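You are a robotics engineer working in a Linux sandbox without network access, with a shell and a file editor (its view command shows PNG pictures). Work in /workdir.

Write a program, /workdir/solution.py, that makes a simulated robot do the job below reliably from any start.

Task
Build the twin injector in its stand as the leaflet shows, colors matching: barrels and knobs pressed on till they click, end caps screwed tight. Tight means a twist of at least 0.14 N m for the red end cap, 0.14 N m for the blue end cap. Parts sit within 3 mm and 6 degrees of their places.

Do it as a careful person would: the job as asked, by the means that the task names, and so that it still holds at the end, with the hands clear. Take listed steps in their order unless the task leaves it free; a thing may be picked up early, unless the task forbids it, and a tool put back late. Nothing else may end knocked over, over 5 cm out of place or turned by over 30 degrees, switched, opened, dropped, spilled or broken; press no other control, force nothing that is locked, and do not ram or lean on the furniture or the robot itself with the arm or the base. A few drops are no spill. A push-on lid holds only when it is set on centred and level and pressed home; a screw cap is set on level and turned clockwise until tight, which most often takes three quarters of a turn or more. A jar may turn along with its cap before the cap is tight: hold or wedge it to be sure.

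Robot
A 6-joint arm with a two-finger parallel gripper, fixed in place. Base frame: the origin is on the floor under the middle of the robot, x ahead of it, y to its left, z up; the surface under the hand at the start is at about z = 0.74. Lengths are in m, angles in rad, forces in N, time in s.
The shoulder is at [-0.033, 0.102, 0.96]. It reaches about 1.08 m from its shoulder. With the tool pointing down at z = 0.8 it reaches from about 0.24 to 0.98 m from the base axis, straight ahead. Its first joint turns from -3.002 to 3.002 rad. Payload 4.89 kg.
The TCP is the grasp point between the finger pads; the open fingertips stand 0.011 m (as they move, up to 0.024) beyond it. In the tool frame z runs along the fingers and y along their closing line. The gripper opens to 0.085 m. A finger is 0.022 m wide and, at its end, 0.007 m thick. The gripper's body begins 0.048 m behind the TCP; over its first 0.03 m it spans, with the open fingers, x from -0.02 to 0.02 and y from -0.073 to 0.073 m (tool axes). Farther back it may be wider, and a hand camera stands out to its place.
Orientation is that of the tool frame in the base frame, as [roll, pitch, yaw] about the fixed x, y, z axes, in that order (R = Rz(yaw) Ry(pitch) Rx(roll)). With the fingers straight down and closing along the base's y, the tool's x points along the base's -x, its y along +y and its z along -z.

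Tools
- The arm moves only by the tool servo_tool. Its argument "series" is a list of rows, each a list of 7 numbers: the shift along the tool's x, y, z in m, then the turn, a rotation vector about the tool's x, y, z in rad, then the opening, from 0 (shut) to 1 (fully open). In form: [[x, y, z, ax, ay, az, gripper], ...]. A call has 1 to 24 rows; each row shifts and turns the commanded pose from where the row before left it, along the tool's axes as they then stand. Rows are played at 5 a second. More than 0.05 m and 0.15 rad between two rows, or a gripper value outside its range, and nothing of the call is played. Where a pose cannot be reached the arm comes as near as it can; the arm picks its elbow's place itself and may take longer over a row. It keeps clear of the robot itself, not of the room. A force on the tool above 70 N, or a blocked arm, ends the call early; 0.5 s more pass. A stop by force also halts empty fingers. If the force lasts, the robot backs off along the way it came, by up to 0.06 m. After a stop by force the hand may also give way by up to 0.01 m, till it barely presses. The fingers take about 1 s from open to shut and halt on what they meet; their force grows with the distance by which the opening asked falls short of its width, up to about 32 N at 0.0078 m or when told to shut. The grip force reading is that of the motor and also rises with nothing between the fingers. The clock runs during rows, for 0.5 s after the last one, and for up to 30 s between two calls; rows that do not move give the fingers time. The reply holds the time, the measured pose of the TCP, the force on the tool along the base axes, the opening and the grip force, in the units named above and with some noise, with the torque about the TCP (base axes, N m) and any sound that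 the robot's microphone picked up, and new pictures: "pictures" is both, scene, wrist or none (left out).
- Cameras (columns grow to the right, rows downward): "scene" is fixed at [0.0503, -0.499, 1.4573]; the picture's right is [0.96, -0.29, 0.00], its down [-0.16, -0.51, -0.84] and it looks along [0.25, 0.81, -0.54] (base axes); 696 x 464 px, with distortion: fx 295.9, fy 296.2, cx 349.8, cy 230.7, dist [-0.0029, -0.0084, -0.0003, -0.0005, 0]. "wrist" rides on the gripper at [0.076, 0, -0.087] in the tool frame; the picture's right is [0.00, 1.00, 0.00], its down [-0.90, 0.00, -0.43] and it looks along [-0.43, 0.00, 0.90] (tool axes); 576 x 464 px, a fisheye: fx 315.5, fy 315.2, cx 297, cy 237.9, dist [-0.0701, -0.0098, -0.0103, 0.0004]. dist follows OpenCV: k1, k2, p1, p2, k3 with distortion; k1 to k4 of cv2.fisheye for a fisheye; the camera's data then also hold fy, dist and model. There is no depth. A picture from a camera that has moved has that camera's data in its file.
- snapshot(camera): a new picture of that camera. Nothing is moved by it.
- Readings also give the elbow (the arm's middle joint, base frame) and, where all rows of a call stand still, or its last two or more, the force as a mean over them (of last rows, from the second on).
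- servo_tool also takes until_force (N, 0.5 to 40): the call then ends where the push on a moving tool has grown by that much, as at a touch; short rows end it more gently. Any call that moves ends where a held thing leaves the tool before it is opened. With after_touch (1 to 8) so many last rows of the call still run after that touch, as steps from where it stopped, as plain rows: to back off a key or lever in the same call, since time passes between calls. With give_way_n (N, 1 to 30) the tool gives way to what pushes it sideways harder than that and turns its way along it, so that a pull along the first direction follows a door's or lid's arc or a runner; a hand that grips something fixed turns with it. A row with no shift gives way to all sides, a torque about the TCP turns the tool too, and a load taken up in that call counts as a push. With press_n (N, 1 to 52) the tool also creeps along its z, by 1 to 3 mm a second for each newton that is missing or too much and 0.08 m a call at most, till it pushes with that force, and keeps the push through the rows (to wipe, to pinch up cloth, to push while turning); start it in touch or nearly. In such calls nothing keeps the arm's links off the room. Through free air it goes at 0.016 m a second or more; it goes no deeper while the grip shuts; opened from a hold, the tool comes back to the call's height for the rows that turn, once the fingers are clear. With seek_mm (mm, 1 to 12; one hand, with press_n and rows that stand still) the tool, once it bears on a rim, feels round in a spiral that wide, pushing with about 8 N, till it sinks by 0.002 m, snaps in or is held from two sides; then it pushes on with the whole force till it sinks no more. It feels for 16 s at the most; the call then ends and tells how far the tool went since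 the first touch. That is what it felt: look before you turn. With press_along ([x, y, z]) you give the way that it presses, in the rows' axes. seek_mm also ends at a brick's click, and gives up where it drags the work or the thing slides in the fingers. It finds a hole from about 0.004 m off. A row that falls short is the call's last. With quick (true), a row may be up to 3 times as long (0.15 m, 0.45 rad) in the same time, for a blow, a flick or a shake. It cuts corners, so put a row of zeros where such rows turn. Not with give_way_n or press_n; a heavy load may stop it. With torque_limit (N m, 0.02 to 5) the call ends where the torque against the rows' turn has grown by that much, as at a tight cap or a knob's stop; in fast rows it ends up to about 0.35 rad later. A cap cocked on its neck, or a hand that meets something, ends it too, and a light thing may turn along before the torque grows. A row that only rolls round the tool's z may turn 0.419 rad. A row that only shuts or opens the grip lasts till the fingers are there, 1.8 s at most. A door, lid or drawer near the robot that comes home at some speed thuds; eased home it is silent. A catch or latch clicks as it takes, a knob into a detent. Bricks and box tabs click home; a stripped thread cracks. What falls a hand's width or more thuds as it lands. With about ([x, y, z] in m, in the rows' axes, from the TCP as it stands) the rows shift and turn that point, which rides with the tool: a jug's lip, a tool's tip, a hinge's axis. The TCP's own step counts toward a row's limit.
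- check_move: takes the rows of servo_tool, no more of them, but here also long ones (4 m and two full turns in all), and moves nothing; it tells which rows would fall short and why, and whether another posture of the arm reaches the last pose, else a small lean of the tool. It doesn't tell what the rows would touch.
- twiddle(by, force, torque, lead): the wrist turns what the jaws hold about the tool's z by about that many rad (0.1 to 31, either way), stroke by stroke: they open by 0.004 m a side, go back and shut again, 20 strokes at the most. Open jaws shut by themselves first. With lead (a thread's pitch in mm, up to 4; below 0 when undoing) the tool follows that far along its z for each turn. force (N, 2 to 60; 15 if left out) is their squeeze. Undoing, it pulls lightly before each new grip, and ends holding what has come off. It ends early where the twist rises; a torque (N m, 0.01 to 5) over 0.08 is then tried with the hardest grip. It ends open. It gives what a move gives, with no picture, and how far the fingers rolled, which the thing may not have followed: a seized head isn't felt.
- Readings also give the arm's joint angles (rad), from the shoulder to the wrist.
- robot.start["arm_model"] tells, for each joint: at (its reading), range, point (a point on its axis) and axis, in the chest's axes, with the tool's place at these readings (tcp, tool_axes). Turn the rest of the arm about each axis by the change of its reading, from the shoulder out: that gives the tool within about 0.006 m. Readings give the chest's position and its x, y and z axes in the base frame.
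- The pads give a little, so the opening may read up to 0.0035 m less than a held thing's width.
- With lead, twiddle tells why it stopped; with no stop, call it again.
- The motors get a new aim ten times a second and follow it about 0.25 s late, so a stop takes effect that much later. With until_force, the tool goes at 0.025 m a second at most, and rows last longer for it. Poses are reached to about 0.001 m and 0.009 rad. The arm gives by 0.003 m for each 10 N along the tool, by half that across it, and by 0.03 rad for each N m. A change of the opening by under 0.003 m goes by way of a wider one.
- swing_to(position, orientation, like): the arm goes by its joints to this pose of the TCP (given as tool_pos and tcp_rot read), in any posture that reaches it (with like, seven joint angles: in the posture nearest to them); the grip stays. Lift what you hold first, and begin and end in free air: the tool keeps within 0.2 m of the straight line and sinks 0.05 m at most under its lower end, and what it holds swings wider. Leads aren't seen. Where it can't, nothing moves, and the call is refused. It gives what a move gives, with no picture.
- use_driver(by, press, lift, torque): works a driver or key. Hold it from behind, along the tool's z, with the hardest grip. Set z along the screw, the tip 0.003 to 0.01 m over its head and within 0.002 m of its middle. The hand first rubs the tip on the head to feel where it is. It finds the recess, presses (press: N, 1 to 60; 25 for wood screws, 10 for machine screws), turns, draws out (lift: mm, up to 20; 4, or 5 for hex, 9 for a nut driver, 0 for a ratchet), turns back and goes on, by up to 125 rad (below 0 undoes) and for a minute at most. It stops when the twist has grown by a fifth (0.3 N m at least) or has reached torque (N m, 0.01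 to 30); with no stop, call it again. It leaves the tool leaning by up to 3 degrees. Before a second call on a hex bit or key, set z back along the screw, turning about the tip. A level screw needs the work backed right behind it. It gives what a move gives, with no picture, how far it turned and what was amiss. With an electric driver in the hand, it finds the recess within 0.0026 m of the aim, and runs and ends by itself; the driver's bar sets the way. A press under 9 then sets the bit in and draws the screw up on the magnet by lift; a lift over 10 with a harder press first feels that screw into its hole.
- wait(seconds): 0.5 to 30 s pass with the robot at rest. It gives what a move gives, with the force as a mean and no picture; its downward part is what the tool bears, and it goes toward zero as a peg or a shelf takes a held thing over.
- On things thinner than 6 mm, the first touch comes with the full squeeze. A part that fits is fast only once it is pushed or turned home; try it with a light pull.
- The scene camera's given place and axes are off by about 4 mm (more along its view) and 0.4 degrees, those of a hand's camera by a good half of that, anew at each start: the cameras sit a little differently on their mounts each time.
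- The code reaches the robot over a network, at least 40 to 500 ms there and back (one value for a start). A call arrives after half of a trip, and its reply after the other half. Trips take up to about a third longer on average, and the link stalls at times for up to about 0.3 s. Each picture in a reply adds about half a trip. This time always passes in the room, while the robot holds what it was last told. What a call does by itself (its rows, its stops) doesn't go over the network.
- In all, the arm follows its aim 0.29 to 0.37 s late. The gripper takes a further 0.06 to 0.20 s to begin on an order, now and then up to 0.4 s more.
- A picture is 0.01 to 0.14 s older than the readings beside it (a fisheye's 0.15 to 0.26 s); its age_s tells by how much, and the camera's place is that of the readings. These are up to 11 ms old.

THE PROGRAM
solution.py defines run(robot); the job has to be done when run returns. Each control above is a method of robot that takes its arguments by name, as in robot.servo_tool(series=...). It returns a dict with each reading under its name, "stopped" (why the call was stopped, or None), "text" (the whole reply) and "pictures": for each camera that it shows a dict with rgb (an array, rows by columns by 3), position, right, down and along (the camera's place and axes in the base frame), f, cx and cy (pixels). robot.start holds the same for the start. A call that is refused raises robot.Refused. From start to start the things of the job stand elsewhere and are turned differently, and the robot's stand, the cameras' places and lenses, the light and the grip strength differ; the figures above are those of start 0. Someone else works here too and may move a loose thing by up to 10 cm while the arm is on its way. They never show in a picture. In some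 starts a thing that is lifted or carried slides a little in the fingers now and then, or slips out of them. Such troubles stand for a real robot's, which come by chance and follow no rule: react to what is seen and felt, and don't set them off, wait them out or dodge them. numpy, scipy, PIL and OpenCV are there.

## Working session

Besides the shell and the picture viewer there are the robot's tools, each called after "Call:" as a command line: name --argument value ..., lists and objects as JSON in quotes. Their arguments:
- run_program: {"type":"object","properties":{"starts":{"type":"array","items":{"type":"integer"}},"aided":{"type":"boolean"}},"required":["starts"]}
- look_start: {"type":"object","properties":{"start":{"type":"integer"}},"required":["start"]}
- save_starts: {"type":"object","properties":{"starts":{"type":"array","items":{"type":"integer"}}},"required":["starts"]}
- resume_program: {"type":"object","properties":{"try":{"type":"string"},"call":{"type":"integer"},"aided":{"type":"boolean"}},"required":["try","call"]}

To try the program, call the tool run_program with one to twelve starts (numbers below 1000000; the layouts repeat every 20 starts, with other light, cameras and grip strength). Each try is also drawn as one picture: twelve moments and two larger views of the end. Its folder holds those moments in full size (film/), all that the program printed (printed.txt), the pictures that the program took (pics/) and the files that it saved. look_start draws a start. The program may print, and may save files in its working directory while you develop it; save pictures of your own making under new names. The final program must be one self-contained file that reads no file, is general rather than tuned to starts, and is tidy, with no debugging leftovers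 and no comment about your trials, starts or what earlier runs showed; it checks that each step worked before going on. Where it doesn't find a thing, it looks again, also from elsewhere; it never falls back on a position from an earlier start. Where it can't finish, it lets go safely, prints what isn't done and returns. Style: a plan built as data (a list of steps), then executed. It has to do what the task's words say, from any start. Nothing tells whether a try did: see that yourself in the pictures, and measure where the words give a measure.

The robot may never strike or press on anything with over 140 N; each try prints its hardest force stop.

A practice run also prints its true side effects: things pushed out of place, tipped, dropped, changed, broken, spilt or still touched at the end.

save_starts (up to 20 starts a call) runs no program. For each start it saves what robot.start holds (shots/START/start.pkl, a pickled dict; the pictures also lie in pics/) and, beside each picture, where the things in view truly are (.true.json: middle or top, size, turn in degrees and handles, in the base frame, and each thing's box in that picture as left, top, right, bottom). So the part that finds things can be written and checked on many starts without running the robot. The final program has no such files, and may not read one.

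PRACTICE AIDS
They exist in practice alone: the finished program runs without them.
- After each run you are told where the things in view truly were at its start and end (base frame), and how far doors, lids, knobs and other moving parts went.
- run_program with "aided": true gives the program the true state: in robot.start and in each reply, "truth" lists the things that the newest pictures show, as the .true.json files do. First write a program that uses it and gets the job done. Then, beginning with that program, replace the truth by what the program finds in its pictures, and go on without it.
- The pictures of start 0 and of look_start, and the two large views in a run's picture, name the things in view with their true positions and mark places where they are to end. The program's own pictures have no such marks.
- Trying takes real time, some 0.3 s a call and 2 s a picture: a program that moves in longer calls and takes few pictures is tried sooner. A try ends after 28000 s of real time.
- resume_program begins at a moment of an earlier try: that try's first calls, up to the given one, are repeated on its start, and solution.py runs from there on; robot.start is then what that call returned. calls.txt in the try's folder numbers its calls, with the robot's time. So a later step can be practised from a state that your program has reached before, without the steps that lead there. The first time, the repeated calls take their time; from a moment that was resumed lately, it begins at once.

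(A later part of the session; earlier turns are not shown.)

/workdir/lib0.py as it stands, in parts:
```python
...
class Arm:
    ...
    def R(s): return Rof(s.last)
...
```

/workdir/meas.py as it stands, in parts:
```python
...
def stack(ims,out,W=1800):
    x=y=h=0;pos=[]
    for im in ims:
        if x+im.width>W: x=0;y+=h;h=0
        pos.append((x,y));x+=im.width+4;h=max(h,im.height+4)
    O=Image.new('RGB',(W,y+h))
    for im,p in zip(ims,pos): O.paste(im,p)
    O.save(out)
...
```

Call:
run_program --starts '[9]'

```text
start 9: the program ran to its end; ended at 93 s after 84 calls; force stops 0; side effects: none; picture: runs/006_start9/film.png
truly, at the start (base frame, m): injector stand middle [0.743, 0.075, 0.766], turned 110.0 degrees; blending block middle [0.672, 0.324, 0.764], turned -45.0 degrees; plunger middle [0.605, -0.074, 0.817], turned 162.0 degrees; plunger middle [0.772, -0.21, 0.817], turned -61.0 degrees; gold yoke middle [0.728, -0.109, 0.746], turned -32.0 degrees; red barrel middle [0.574, 0.133, 0.799], turned 29.0 degrees; red end cap middle [0.902, -0.002, 0.749], turned -66.0 degrees; push-on knob middle [0.942, -0.16, 0.752], turned 117.0 degrees; blue barrel middle [0.472, 0.09, 0.799], turned 175.0 degrees; blue end cap middle [0.842, -0.312, 0.749], turned -77.0 degrees; push-on knob middle [0.881, -0.086, 0.752], turned 152.0 degrees; barrel board middle [0.467, 0.283, 0.751], turned -45.0 degrees
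truly, at the end (base frame, m): injector stand middle [0.743, 0.075, 0.766], turned 110.0 degrees; blending block middle [0.672, 0.324, 0.764], turned -45.0 degrees; plunger middle [0.605, -0.074, 0.817], turned 162.0 degrees; plunger middle [0.772, -0.21, 0.817], turned -61.0 degrees; gold yoke middle [0.728, -0.109, 0.746], turned -32.0 degrees; red barrel middle [0.574, 0.133, 0.799], turned 29.0 degrees; red end cap middle [0.902, -0.002, 0.749], turned -66.0 degrees; push-on knob middle [0.942, -0.16, 0.752], turned 117.0 degrees; blue barrel middle [0.472, 0.09, 0.799], turned 175.0 degrees; blue end cap middle [0.842, -0.312, 0.749], turned -77.0 degrees; push-on knob middle [0.881, -0.086, 0.752], turned 152.0 degrees
```

```bash
cd /workdir; rm v/*.png; python3 - <<'E'
import pickle,numpy as np,cv2
from meas import stack
from PIL import Image,ImageDraw
from scipy.spatial.transform import Rotation as Rot
np.set_printoptions(precision=1,suppress=True,linewidth=200)
log,hand=pickle.load(open('runs/006_start9/log.pkl','rb'))
for t,p,r,j in log: print(t,p,r.round(0))
ims=[]
for r,ex in zip(hand,[0,1,1]):
    pic=r['pictures']['scene'];R=Rot.from_euler('xyz',r['tcp_rot']).as_matrix()
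    res=0.0007
    X,Z=np.meshgrid(np.arange(-0.14,0.14,res),np.arange(-0.32,0.04,res))
    P=np.array(r['tool_pos'])+X[...,None]*R[:,ex]+Z[...,None]*R[:,2]
    q=(P-pic['position'])@np.stack([pic['right'],pic['down'],pic['along']],1)
    u=(q[...,0]/q[...,2]*pic['f']+pic['cx']).astype(np.float32);v=(q[...,1]/q[...,2]*pic['fy']+pic['cy']).astype(np.float32)
    im=Image.fromarray((255*(cv2.remap(pic['rgb'],u,v,cv2.INTER_CUBIC)/255)**.6).astype(np.uint8));d=ImageDraw.Draw(im)
    for x in np.arange(-.14,.14,.02):
        for z in np.arange(-.32,.04,.02):
            a,b=(x+.14)/res,(z+.32)/res; d.ellipse([a-1,b-1,a+1,b+1],fill=(255,0,0) if abs(x)<1e-6 or abs(z)<1e-6 else (0,255,0))
    ims.append(im)
stack(ims,'v/a.png',1220)
E
```

```text
x [ 0.9 -0.7  0.5] [-0.  0. -1.]
x [ 0.9 -0.7 -0.8] [-0.  0. -1.]
x [ 1.2  0.3 -0.3] [-0.  0. -1.]
x [ 1.2  0.2 -0.4] [-0.  0. -1.]
x [ 1.2  0.2 -0.4] [-0.  0. -1.]
x [ 1.2  0.2 -0.4] [-0.  0. -1.]
x [ 1.2  0.2 -0.4] [-0.  0. -1.]
x [ 1.2  0.2 -0.4] [-0.  0. -1.]
x [ 1.2  0.2 -0.4] [-0.  0. -1.]
x [ 2.7  0.7 -0.5] [-0.  0. -1.]
x [ 2.7  0.7 -0.4] [-0.  0. -1.]
x [ 2.7  0.7 -0.5] [-0.  0. -1.]
x [3.5 0.4 0.6] [-0.  0. -1.]
x [3.5 0.4 0.6] [-0.  0. -1.]
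x [3.5 0.4 0.6] [-0.  0. -1.]
x [3.5 0.4 0.6] [-0.  0. -1.]
x [3.5 0.4 0.6] [-0.  0. -1.]
x [ 3.4  0.3 -0.3] [-0.  0. -1.]
x [ 3.4  0.3 -0.2] [-0.  0. -1.]
x [ 2.6  0.8 -0.4] [-0.  0. -1.]
x [ 2.6  0.8 -0.4] [-0.  0. -1.]
x [ 2.3 -0.   0.4] [-0.  0. -1.]
x [ 2.3 -0.   0.3] [-0.  0. -1.]
x [ 1.2  0.3 -0.2] [-0.  0. -1.]
x [ 1.2  0.3 -0.2] [-0.  0. -1.]
x [ 1.2  0.3 -0.2] [-0.  0. -1.]
x [ 1.2  0.3 -0.2] [-0.  0. -1.]
x [-0.1 -0.3 -0.6] [-0.  0. -1.]
x [ 0.  -0.3 -0.6] [-0.  0. -1.]
x [ 0.  -0.3 -0.6] [-0.  0. -1.]
x [ 0.  -0.3 -0.6] [-0.  0. -1.]
x [ 0.  -0.3 -0.6] [-0.  0. -1.]
r [ 0.  -0.3 -0.6] [-0.  0. -1.]
r [ 0.  -0.3 -0.6] [-0.  0. -1.]
r [ 0.5  0.6 -1.2] [ 4.  8. -1.]
r [0.4 0.6 0. ] [ 4.  7. -1.]
r [-0.1 -0.3 -0.1] [-2. 21. -1.]
r [ 0.2 -0.3  0.1] [-2. 19. -1.]
r [ 0.2 -0.3  0.1] [-2. 19. -1.]
r [ 0.2 -0.3  0.1] [-2. 19. -1.]
r [ 0.1 -0.2 -1.1] [ 2. 28.  1.]
r [ 0.1 -0.2 -1. ] [ 2. 28.  1.]
r [ 0.4 -0.3  0.1] [ 2. 28.  1.]
r [ 0.6 -0.3  0.1] [-4. 38.  0.]
r [ 0.5 -0.2  0.1] [-4. 38.  0.]
r [ 0.2 -0.1 -0.1] [ 2. 28.  1.]
r [ 0.2 -0.1  0. ] [ 2. 28.  1.]
r [ 0.5  0.8 -0.2] [ 2. 28.  1.]
r [ 0.4  0.8 -0.1] [-2. 19.  0.]
r [ 0.4  0.9 -0.3] [-2. 19.  0.]
r [ 0.  -0.  -0.2] [-2. 19.  0.]
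r [-0.9  0.2  0. ] [-5. 10. -0.]
r [ 0.   0.1 -0.2] [ 1. 10. -0.]
r [-0.1 -0.1 -0.1] [ 4.  9. -0.]
r [-0.3  0.  -0.2] [ 1. -0. -1.]
r [-0.2 -0.1 -0.1] [ 1. -0. -1.]
zz [-0.9  0.3 -9.7] [ 1. -0. -1.]
zz [-1.   0.3 -0.3] [ 1. -0. -1.]
zz [  0.1  -0.  -10.1] [ 1. -0. -1.]
zz [ 0.   0.2 -0.6] [ 1. -0. -1.]
zz [ -1.1   0.3 -10.1] [ 1. -0. -1.]
zz [-0.7  1.6 -0.6] [ 1. -0. -1.]
zz [  0.5   0.9 -10.1] [ 1. -0. -1.]
zz [ 1.3  0.9 -0.4] [ 1. -0. -1.]
z [ 1.   0.5 -1.6] [ 1. -0. -1.]
z [ 0.9  0.7 -2.7] [ 1. -0. -1.]
z [ 0.3 -0.2 -3.7] [ 1. -0. -1.]
z [ 0.4 -0.2 -3.6] [ 1. -0. -1.]
z [ 0.6 -0.2 -4.6] [ 1. -0. -1.]
z [ 0.6 -0.2 -6.7] [ 1. -0. -1.]
z [ 0.7 -0.  -7.5] [ 1. -0. -1.]
z [ 0.8 -0.  -7.7] [ 1. -0. -1.]
z [ 0.5 -0.2 -8.7] [ 1. -0. -1.]
z [  0.6  -0.2 -10. ] [ 1. -0. -1.]
p [  0.6  -0.3 -10.9] [ 1. -0. -1.]
p [  0.6  -0.  -12. ] [ 1. -0. -1.]
p [  0.6  -0.  -12. ] [ 1. -0. -1.]
p [  0.8   0.1 -13. ] [ 1. -0. -1.]
p [  0.7  -0.  -13.9] [ 1. -0. -1.]
p [  0.6  -0.  -13.9] [ 1. -0. -1.]
```

View /workdir/v/a.png

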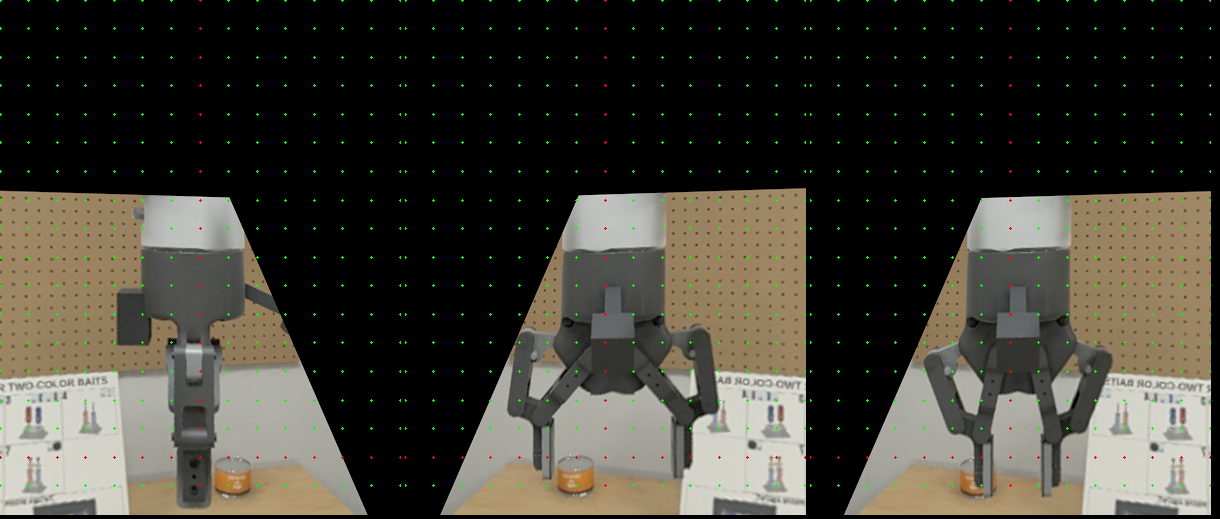

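```bash
cd /workdir; cat > lib1.py <<'E'
import numpy as np, pickle
from scipy.spatial.transform import Rotation as Rot
np.set_printoptions(precision=4,suppress=True,linewidth=200)
def Rof(r): return Rot.from_euler('xyz',r['tcp_rot']).as_matrix()
def down(yaw, lean=0.0):
    R=np.array([[-1,0,0],[0,1,0],[0,0,-1.]])
    return Rot.from_euler('z',yaw).as_matrix()@Rot.from_euler('y',-lean).as_matrix()@R
def wrap(a): return (a+np.pi)%(2*np.pi)-np.pi
class Arm:
    def __init__(s,robot):
        s.r=robot; s.last=robot.start; s.g=1.0 if robot.start['grip_force']<5 else 0.0
        s.p=s.mp; s.R=s.mR; s.log=[]; s.n=0
    @property
    def mp(s): return np.array(s.last['tool_pos'])
    @property
    def mR(s): return Rof(s.last)
    def note(s,tag):
        r=s.last; s.n+=1
        s.log.append((tag,r))
        known={'stopped','text','time_s','tool_pos','tcp_rot','force','mean force','moment','width','grip_force','joint angles','elbow',"joints allow a turn about the tool's z of",'chest position','chest axes','truth','pictures'}
        if tag: print(s.n,tag,r['tool_pos'],r['tcp_rot'],'F',r.get('mean force',r['force']),'M',r['moment'],'w',r['width'],r['grip_force'],r['stopped'] or '',{k:v for k,v in r.items() if k not in known} or '')
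    def call(s,rows,tag='',**kw):
        s.last=s.r.servo_tool(series=rows,**kw); s.note(tag); return s.last
    def move(s,p,R=None,tag='',pictures='none',hold=0,step=0.045,astep=0.14,**kw):
        R=s.R if R is None else R; p=np.array(p,float)
        rv=Rot.from_matrix(s.R.T@R).as_rotvec()
        n=max(1,int(np.ceil(max(np.linalg.norm(p-s.p)/step,np.linalg.norm(rv)/astep))))
        rows=[[*map(float,(s.R@Rot.from_rotvec(rv*i/n).as_matrix()).T@(p-s.p)/n),*map(float,rv/n),float(s.g)] for i in range(n)]+[[0]*6+[s.g]]*hold
        while rows:
            ch,rows=rows[:24],rows[24:]
            s.call(ch,tag if not rows else '',pictures=pictures if not rows else 'none',**kw)
            if s.last['stopped']: break
        s.p,s.R=p,R
        if s.last['stopped'] or 'press_n' in kw or np.linalg.norm(s.mp-p)>0.003: s.p=s.mp
        else:
            s.p=s.p+0.3*(s.mp-s.p); s.R=Rot.from_rotvec(0.3*Rot.from_matrix(s.mR@s.R.T).as_rotvec()).as_matrix()@s.R
        return s.last
    def fine(s,p,R,tag='',pictures='none'):
        s.move(p,R)
        for i in range(4):
            e=np.array(p)-s.mp
            if np.hypot(*e[:2])<0.0004: break
            s.move(s.p+e*0.8)
        s.call([[0]*6+[s.g]]*2,tag,pictures=pictures)
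    def grip(s,g,tag='',pictures='none'):
        s.g=g; return s.call([[0]*6+[g]]*2,tag,pictures=pictures)
    def dz(s,d,tag='',**kw): return s.move(s.p+[0,0,d],tag=tag,**kw)
    def still(s,n,tag='',**kw):
        s.call([[0]*6+[s.g]]*n,tag,**kw)
        if 'press_n' in kw: s.p=s.mp
    def travel(s,p,R,z=1.03):
        s.move([*s.p[:2],max(z,s.p[2])]); s.move([p[0],p[1],max(z,p[2])],R)
E
cat > ex1.py <<'E'
def run(robot):
    a=Arm(robot)
    try: go(a,robot)
    finally: pickle.dump(a.log,open('log.pkl','wb'))
S=np.array([0.62,-0.05]); 
def go(a,robot):
    T={}
    for t in robot.start['truth']: T.setdefault(t['name'],[]).append(t)
    C=lambda n,i=0: np.array(T[n][i]['centre'][:2]); Y=lambda n: np.radians(T[n][0]['yaw'])
    S=C('injector stand'); sy=Y('injector stand'); ex=np.array([np.cos(sy),np.sin(sy)])
    port={'red':S-0.036*ex,'blue':S+0.036*ex}
    def pick(c,z,yaw,g,tag):
        R=down(yaw); a.g=g
        a.travel([*c,z],R); a.move([*c,z+0.07],R,tag=tag+' over',hold=2,pictures='wrist')
        a.fine([*c,z],R); a.grip(0,tag+' grip',pictures='wrist'); a.dz(0.05,tag+' lift',hold=3,step=0.02,pictures='wrist')
    by=Y('blending block')+np.pi
    pick(C('blending block'),0.786,by,1,'block')
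    R=down(sy+np.pi)
    a.travel([*S,0.83],R); a.move([*S,0.83],R); a.fine([*S,0.823],R,'over stand','wrist')
    a.dz(-0.03,'down',until_force=5,step=0.002); a.still(3,'rest')
    a.still(8,'seek',press_n=10,seek_mm=3,pictures='wrist')
    a.grip(0.8,'open'); a.dz(0.08,'up',hold=2,pictures='wrist')
    yaw=wrap(sy-np.pi/2)
    for col in ('red','blue'):
        pick(C(col+' barrel'),0.835,yaw,1,col+' barrel')
        R=down(yaw)
        a.travel([*port[col],0.92],R,1.05); a.move([*port[col],0.92],R); a.fine([*port[col],0.908],R,'over port','wrist')
        a.dz(-0.03,'down',until_force=5,step=0.002); a.still(3,'rest')
        for i in range(6):
            a.dz(-0.008,'push',until_force=6,step=0.001); a.still(3,'rest')
            if a.last['mean force'][2]>36: break
        a.dz(0.008,'ease',step=0.002,hold=3)
        a.grip(0.65,'open'); a.dz(0.08,'up',hold=2,pictures='wrist')
E
cat lib1.py ex1.py > solution.py
```

```text
(no output)
```

Call:
run_program --starts '[17]' --aided true

```text
start 17: the program ran to its end; ended at 158 s after 97 calls; force stops 0; side effects: ti barrel0 on the floor; picture: runs/007_start17/film.png
truly, at the start (base frame, m): injector stand middle [0.621, -0.052, 0.766], turned 134.0 degrees; blending block middle [0.531, 0.367, 0.764], turned -171.0 degrees; plunger middle [0.677, -0.182, 0.817], turned -41.0 degrees; plunger middle [0.769, 0.065, 0.817], turned 76.0 degrees; gold yoke middle [0.49, 0.081, 0.746], turned -145.0 degrees; red barrel middle [0.638, 0.277, 0.799], turned 178.0 degrees; red end cap middle [0.741, -0.008, 0.749], turned -15.0 degrees; push-on knob middle [0.748, -0.179, 0.752], turned -109.0 degrees; blue barrel middle [0.452, 0.182, 0.799], turned 21.0 degrees; blue end cap middle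 [0.777, -0.073, 0.749], turned -136.0 degrees; push-on knob middle [0.809, 0.134, 0.752], turned 62.0 degrees; barrel board middle [0.361, 0.318, 0.751], turned -45.0 degrees
truly, at the end (base frame, m): injector stand middle [0.618, -0.049, 0.766], turned 129.0 degrees; blending block middle [0.618, -0.049, 0.784], turned 128.0 degrees; plunger middle [0.677, -0.182, 0.817], turned -41.0 degrees; plunger middle [0.769, 0.065, 0.817], turned 76.0 degrees; gold yoke middle [0.49, 0.081, 0.746], turned -145.0 degrees; red barrel middle [0.432, -0.231, 0.019], turned 63.0 degrees; red end cap middle [0.741, -0.008, 0.749], turned -15.0 degrees; push-on knob middle [0.748, -0.179, 0.752], turned -109.0 degrees; blue barrel middle [0.604, -0.011, 0.863], turned 23.0 degrees; blue end cap middle [0.777, -0.073, 0.749], turned -136.0 degrees; push-on knob middle [0.809, 0.134, 0.752], turned 62.0 degrees
0.0369 32.3  
87 push [0.5963, -0.0252, 0.9023] [-3.14, -0.002, -2.372] F [0.2, 0.7, -0.1] M [0.04, 0.05, -0.05] w 0.0369 33.4 stopped in row 6: the force on the tool changed by as much as was asked; the commanded pose now lies on the row's line, as far along as the tool got {'stopped in row 6': "the force on the tool changed by as much as was asked; the commanded pose now lies on the row's line, as far along as the tool got"}
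88 rest [0.5964, -0.0252, 0.9023] [-3.14, -0.002, -2.372] F [-0.22, 0.07, 0.36] M [0.0, 0.02, 0.01] w 0.0369 33.0  
89 push [0.5963, -0.0252, 0.9023] [-3.138, -0.002, -2.372] F [-0.1, 0.3, -0.2] M [-0.01, -0.01, 0.0] w 0.0369 33.0 stopped in row 5: the force on the tool changed by as much as was asked; the commanded pose now lies on the row's line, as far along as the tool got {'stopped in row 5': "the force on the tool changed by as much as was asked; the commanded pose now lies on the row's line, as far along as the tool got"}
90 rest [0.5964, -0.0252, 0.9023] [-3.14, -0.002, -2.372] F [-0.1, 0.04, 0.14] M [0.01, 0.01, 0.02] w 0.0369 32.7  
91 push [0.5963, -0.0252, 0.9023] [-3.138, -0.002, -2.372] F [-0.3, 0.4, 0.8] M [-0.06, 0.02, -0.03] w 0.0369 32.7 stopped in row 5: the force on the tool changed by as much as was asked; the commanded pose now lies on the row's line, as far along as the tool got {'stopped in row 5': "the force on the tool changed by as much as was asked; the commanded pose now lies on the row's line, as far along as the tool got"}
92 rest [0.5963, -0.0252, 0.9023] [-3.138, -0.002, -2.372] F [0.17, -0.04, 0.21] M [-0.01, -0.04, 0.0] w 0.0369 33.0  
93 push [0.5966, -0.0254, 0.9023] [-3.14, 0.0, -2.372] F [0.3, 0.6, 0.7] M [0.05, -0.01, -0.01] w 0.0369 32.8 stopped in row 5: the force on the tool changed by as much as was asked; the commanded pose now lies on the row's line, as far along as the tool got {'stopped in row 5': "the force on the tool changed by as much as was asked; the commanded pose now lies on the row's line, as far along as the tool got"}
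94 rest [0.5966, -0.026, 0.9023] [-3.14, 0.0, -2.372] F [-0.27, 0.43, 0.06] M [0.06, -0.01, 0.04] w 0.0369 32.6  
95 ease [0.5962, -0.0249, 0.9093] [-3.14, -0.002, -2.372] F [0.23, 0.03, -1.16] M [0.0, 0.02, -0.03] w 0.0369 33.0  
96 open [0.5962, -0.0249, 0.9094] [-3.14, -0.002, -2.372] F [0.08, 0.22, -0.25] M [-0.02, -0.02, -0.02] w 0.0557 0.5  
97 up [0.5944, -0.0257, 0.9911] [-3.138, -0.002, -2.372] F [-0.28, 0.15, 0.41] M [-0.02, 0.01, 0.01] w 0.0557 0.0
```

```bash
cd /workdir; head -c 6500 runs/007*/printed.txt
```

```text
3 block over [0.5304, 0.3671, 0.8563] [3.14, 0.002, -2.985] F [0.59, 0.14, -0.54] M [-0.01, 0.0, 0.01] w 0.0852 0.1  
10 block grip [0.531, 0.3674, 0.7861] [3.138, 0.002, -2.985] F [-0.24, -0.14, 1.19] M [0.05, 0.03, 0.01] w 0.0441 33.5  
11 block lift [0.5298, 0.3689, 0.8356] [3.14, 0.002, -2.985] F [-0.17, -0.06, -3.27] M [0.0, 0.02, -0.02] w 0.0441 33.6  
20 over stand [0.6209, -0.0516, 0.8226] [-3.14, -0.002, 2.335] F [-0.07, 0.19, -3.43] M [0.02, 0.0, -0.01] w 0.0441 33.4  
21 down [0.6213, -0.0514, 0.8162] [-3.136, -0.002, 2.339] F [-1.8, -1.7, -4.8] M [-0.08, 0.03, 0.2] w 0.0441 33.3 stopped in row 6: the force on the tool changed by as much as was asked; the commanded pose now lies on the row's line, as far along as the tool got {'stopped in row 6': "the force on the tool changed by as much as was asked; the commanded pose now lies on the row's line, as far along as the tool got"}
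22 rest [0.6214, -0.0514, 0.8163] [-3.135, -0.002, 2.341] F [-2.19, -1.49, -4.34] M [-0.06, 0.04, 0.19] w 0.0441 33.7  
23 seek [0.6179, -0.0488, 0.8063] [3.134, 0.004, 2.234] F [-0.3, -0.59, 2.49] M [-0.04, 0.05, 0.99] w 0.0441 33.7  {'the tool went since the first touch': [-0.0035, 0.0027, 0.0001]}
24 open [0.6179, -0.0488, 0.8063] [3.134, 0.002, 2.234] F [-0.12, -0.27, -0.45] M [-0.01, 0.03, 0.0] w 0.0683 0.0  
25 up [0.6175, -0.0481, 0.887] [3.135, 0.002, 2.208] F [-0.73, 0.11, 0.43] M [0.01, 0.01, 0.02] w 0.0688 0.1  
28 red barrel over [0.6399, 0.2805, 0.9041] [-3.138, 0.005, -2.468] F [0.25, 0.19, -0.52] M [0.01, 0.01, 0.0] w 0.0853 0.0  
35 red barrel grip [0.639, 0.2781, 0.8345] [-3.138, 0.005, -2.468] F [-0.04, 0.09, 0.1] M [0.02, 0.01, 0.01] w 0.038 33.0  
36 red barrel lift [0.6384, 0.2789, 0.8834] [-3.138, 0.005, -2.468] F [0.18, 0.07, -0.95] M [0.01, 0.02, 0.04] w 0.038 33.0  
45 over port [0.6465, -0.0779, 0.9075] [3.138, 0.005, -2.382] F [0.02, 0.2, -1.47] M [0.02, -0.01, 0.01] w 0.038 32.5  
46 down [0.647, -0.0763, 0.9025] [3.14, 0.005, -2.382] F [0.6, -0.7, -0.4] M [-0.04, 0.01, 0.02] w 0.038 33.1 stopped in row 6: the force on the tool changed by as much as was asked; the commanded pose now lies on the row's line, as far along as the tool got {'stopped in row 6': "the force on the tool changed by as much as was asked; the commanded pose now lies on the row's line, as far along as the tool got"}
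47 rest [0.646, -0.0759, 0.9025] [3.14, 0.005, -2.382] F [0.41, -0.17, -0.02] M [-0.02, -0.02, 0.01] w 0.038 33.2  
48 push [0.6462, -0.0761, 0.9025] [3.138, 0.005, -2.382] F [-0.2, 0.5, 1.1] M [0.05, 0.01, 0.0] w 0.038 33.1 stopped in row 6: the force on the tool changed by as much as was asked; the commanded pose now lies on the row's line, as far along as the tool got {'stopped in row 6': "the force on the tool changed by as much as was asked; the commanded pose now lies on the row's line, as far along as the tool got"}
49 rest [0.6452, -0.0764, 0.9024] [3.14, 0.005, -2.382] F [0.34, 0.25, -0.14] M [0.02, -0.05, 0.03] w 0.038 33.2  
50 push [0.646, -0.0762, 0.9028] [3.138, 0.005, -2.382] F [-0.5, 0.8, 0.0] M [-0.02, 0.05, -0.01] w 0.038 33.1 stopped in row 5: the force on the tool changed by as much as was asked; the commanded pose now lies on the row's line, as far along as the tool got {'stopped in row 5': "the force on the tool changed by as much as was asked; the commanded pose now lies on the row's line, as far along as the tool got"}
51 rest [0.647, -0.0759, 0.9025] [3.138, 0.004, -2.382] F [-0.39, -0.4, 0.0] M [-0.01, 0.02, -0.01] w 0.038 33.0  
52 push [0.6473, -0.0761, 0.9025] [3.135, 0.005, -2.383] F [0.0, -0.1, 0.6] M [-0.01, 0.01, -0.01] w 0.038 32.3 stopped in row 5: the force on the tool changed by as much as was asked; the commanded pose now lies on the row's line, as far along as the tool got {'stopped in row 5': "the force on the tool changed by as much as was asked; the commanded pose now lies on the row's line, as far along as the tool got"}
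53 rest [0.6473, -0.076, 0.9025] [3.141, 0.006, -2.382] F [-0.14, 0.04, 0.18] M [0.06, 0.01, -0.04] w 0.038 32.8  
54 push [0.6471, -0.0761, 0.9025] [-3.14, 0.002, -2.382] F [0.6, -0.3, 0.0] M [-0.02, -0.01, -0.02] w 0.038 33.0 stopped in row 4: the force on the tool changed by as much as was asked; the commanded pose now lies on the row's line, as far along as the tool got {'stopped in row 4': "the force on the tool changed by as much as was asked; the commanded pose now lies on the row's line, as far along as the tool got"}
55 rest [0.6463, -0.0764, 0.9024] [-3.14, 0.005, -2.382] F [0.21, 0.24, 0.05] M [0.04, -0.07, 0.02] w 0.038 33.2  
56 push [0.6465, -0.0768, 0.9024] [3.14, 0.005, -2.38] F [-0.3, 0.0, 0.7] M [0.0, 0.0, -0.01] w 0.038 33.1 stopped in row 6: the force on the tool changed by as much as was asked; the commanded pose now lies on the row's line, as far along as the tool got {'stopped in row 6': "the force on the tool changed by as much as was asked; the commanded pose now lies on the row's line, as far along as the tool got"}
57 rest [0.6465, -0.0768, 0.9024] [3.14, 0.005, -2.38] F [0.24, -0.05, -0.03] M [-0.02, -0.01, 0.02] w 0.038 33.5  
58 push [0.6465, -0.0768, 0.9024] [3.14, 0.005, -2.38] F [-0.6, 0.2, 1.0] M [0.04, -0.04, -0.01] w 0.038 33.2 stopped in row 5: the force on the tool changed by as much as was asked; the commanded pose now lies on the row's line, as far along as the tool got {'stopped in row 5': "the force on the tool changed by as much as was asked; the commanded pose now lies on the row's line, as far along as the tool got"}
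59 rest [0.6471, -0.0768, 0.9023] [3.138, 0.005, -2.38] F [-0.47, -0.34, -0.01] M [-0.05, 0.05, 0.02] w 0.038 32.7  
60 ease [0.6469, -0.0764, 0.9093] [3.14, 0.005, -2.38] F [-0.05, -0.1, -1.23] M [0.04, 0.0, -0.03] w 0.038 33.2  
61 open [0.6468, -0.0764, 0.9093] [3.14, 0.005, -2.38] F [-0.09, 0.17, -0.38] M [-0.02, 0.0, -0.06] w 0.0554 0.1  
62 up [0.6468, -0.0781, 0.9913] [3.14, 0.005, -2.38] F [-0.55, 0.47, 0.57] M [0.02, -0.01, 0.01] w 0.0554 0.1  
65 blue barrel over [0.4517, 0.1832, 0.908] [3.138, -0.002, -2.374] F [0.54, -0.08, -0.47] M [0.02, 0.0, -0.01] w 0.085 0.0  
70 blue barrel grip [0.4521, 0.182, 0.8343] [3.138, -0.002, -2.374] F [0.31, -0.15, 0.14] M [-0.02, -0.02, -0.01] w 0.0369 32.6  
71 blue barrel lift [0.4515, 0.1814, 0.8847] [3.138, -0.002, -2.374] F [-0.24, -0.01, -0.88] M [-0.02, -0.01, 0.02] w 0.0369 33.7  
80 over port [0.5962, -0.0263, 0.9072] [-3.14, -0.003, -2.372] F [0.13, 0.01, -1.19] M [0.02, -0.02, -0.01] w 0.0369 33.3  
81 down [0.5
```

```bash
cd /workdir; rm v/*.png; cat > show.py <<'E'
import sys,pickle,numpy as np
from PIL import Image,ImageDraw
def show(run,sel,out='v/a.png',cols=3,box=(100,60,500,464),scale=1.2):
    log=pickle.load(open(run+'/log.pkl','rb'))
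    P=[(i+1,t,r) for i,(t,r) in enumerate(log) if r.get('pictures') and 'wrist' in r['pictures']]
    if sel: P=[p for p in P if p[0] in sel]
    w=int((box[2]-box[0])*scale);h=int((box[3]-box[1])*scale)
    W=Image.new('RGB',(w*cols,h*((len(P)+cols-1)//cols)))
    for k,(i,t,r) in enumerate(P):
        im=Image.fromarray(r['pictures']['wrist']['rgb']).crop(box).resize((w,h),Image.LANCZOS)
        ImageDraw.Draw(im).text((3,3),f'{i} {t}',fill=(0,255,0)); W.paste(im,(w*(k%cols),h*(k//cols)))
    W.save(out)
if __name__=='__main__': show(sys.argv[1],[int(x) for x in sys.argv[2:]],cols=4,scale=1.0)
E
python3 show.py runs/007_start17 3 10 20 25 28 35 45 97
```

```text
(no output)
```

View /workdir/v/a.png

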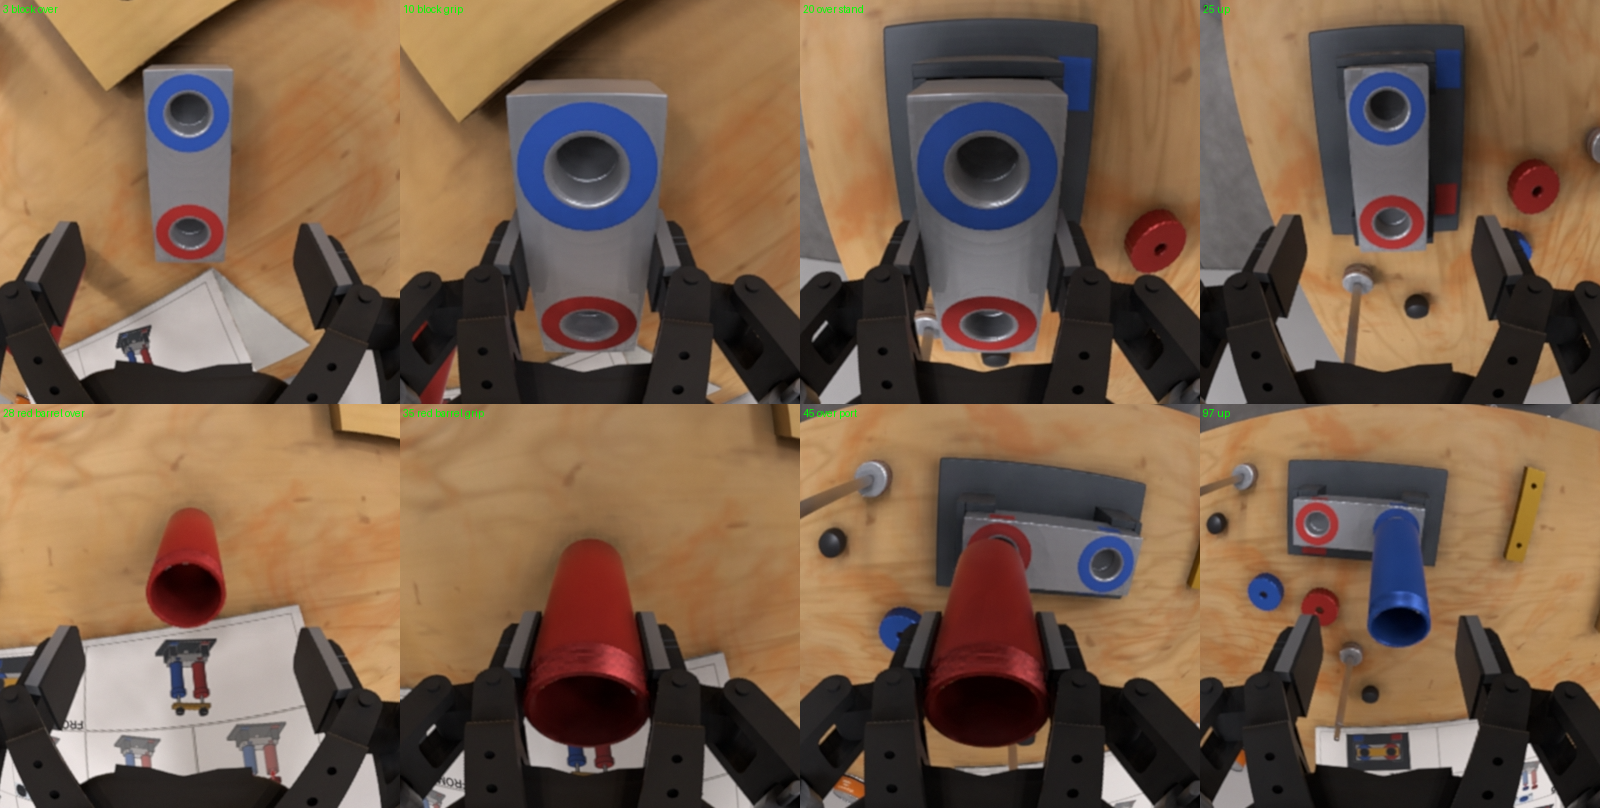

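```bash
cd /workdir; cat > ex1.py <<'E'
def run(robot):
    a=Arm(robot)
    a.log.append(('start',robot.start))
    try: go(a,robot)
    finally: pickle.dump(a.log,open('log.pkl','wb'))
def go(a,robot):
    a.note_=a.note
    def note(tag):
        a.log.append((tag,a.last))
        if a.last['stopped']: print(tag,a.last['stopped'])
    a.note=note
    ring=[(0.48,1.06,-0.15,z) for z in (-45,-15,15,45,70)]+[(0.68,1.08,0.2,z) for z in (58,32,6,-20,-45)]
    a.move([*a.p[:2],max(a.p[2],1.06)])
    for r,z,ln,az in ring:
        az=np.radians(az)
        a.move([0.06+r*np.cos(az),r*np.sin(az),z],down(az,ln),tag='survey',hold=2,pictures='wrist')
    T={}
    for t,r in a.log:
        for x in r.get('truth',[]): T[x['name']]=x
    c=np.array(T['injector stand']['centre']); az=np.arctan2(c[1],c[0]-0.06)
    for dy,ln,d in [(-1.2,0.15,0.34),(0,-0.45,0.30),(1.2,0.15,0.34)]:
        R=down(az+dy,ln); al=R@np.array([-0.4293,0,0.9032])
        p=c-al*d-R@np.array([0.076,0,-0.087])
        a.move(p,R,tag='stand',hold=2,pictures='wrist')
E
cat lib1.py ex1.py > solution.py
```

```text
(no output)
```

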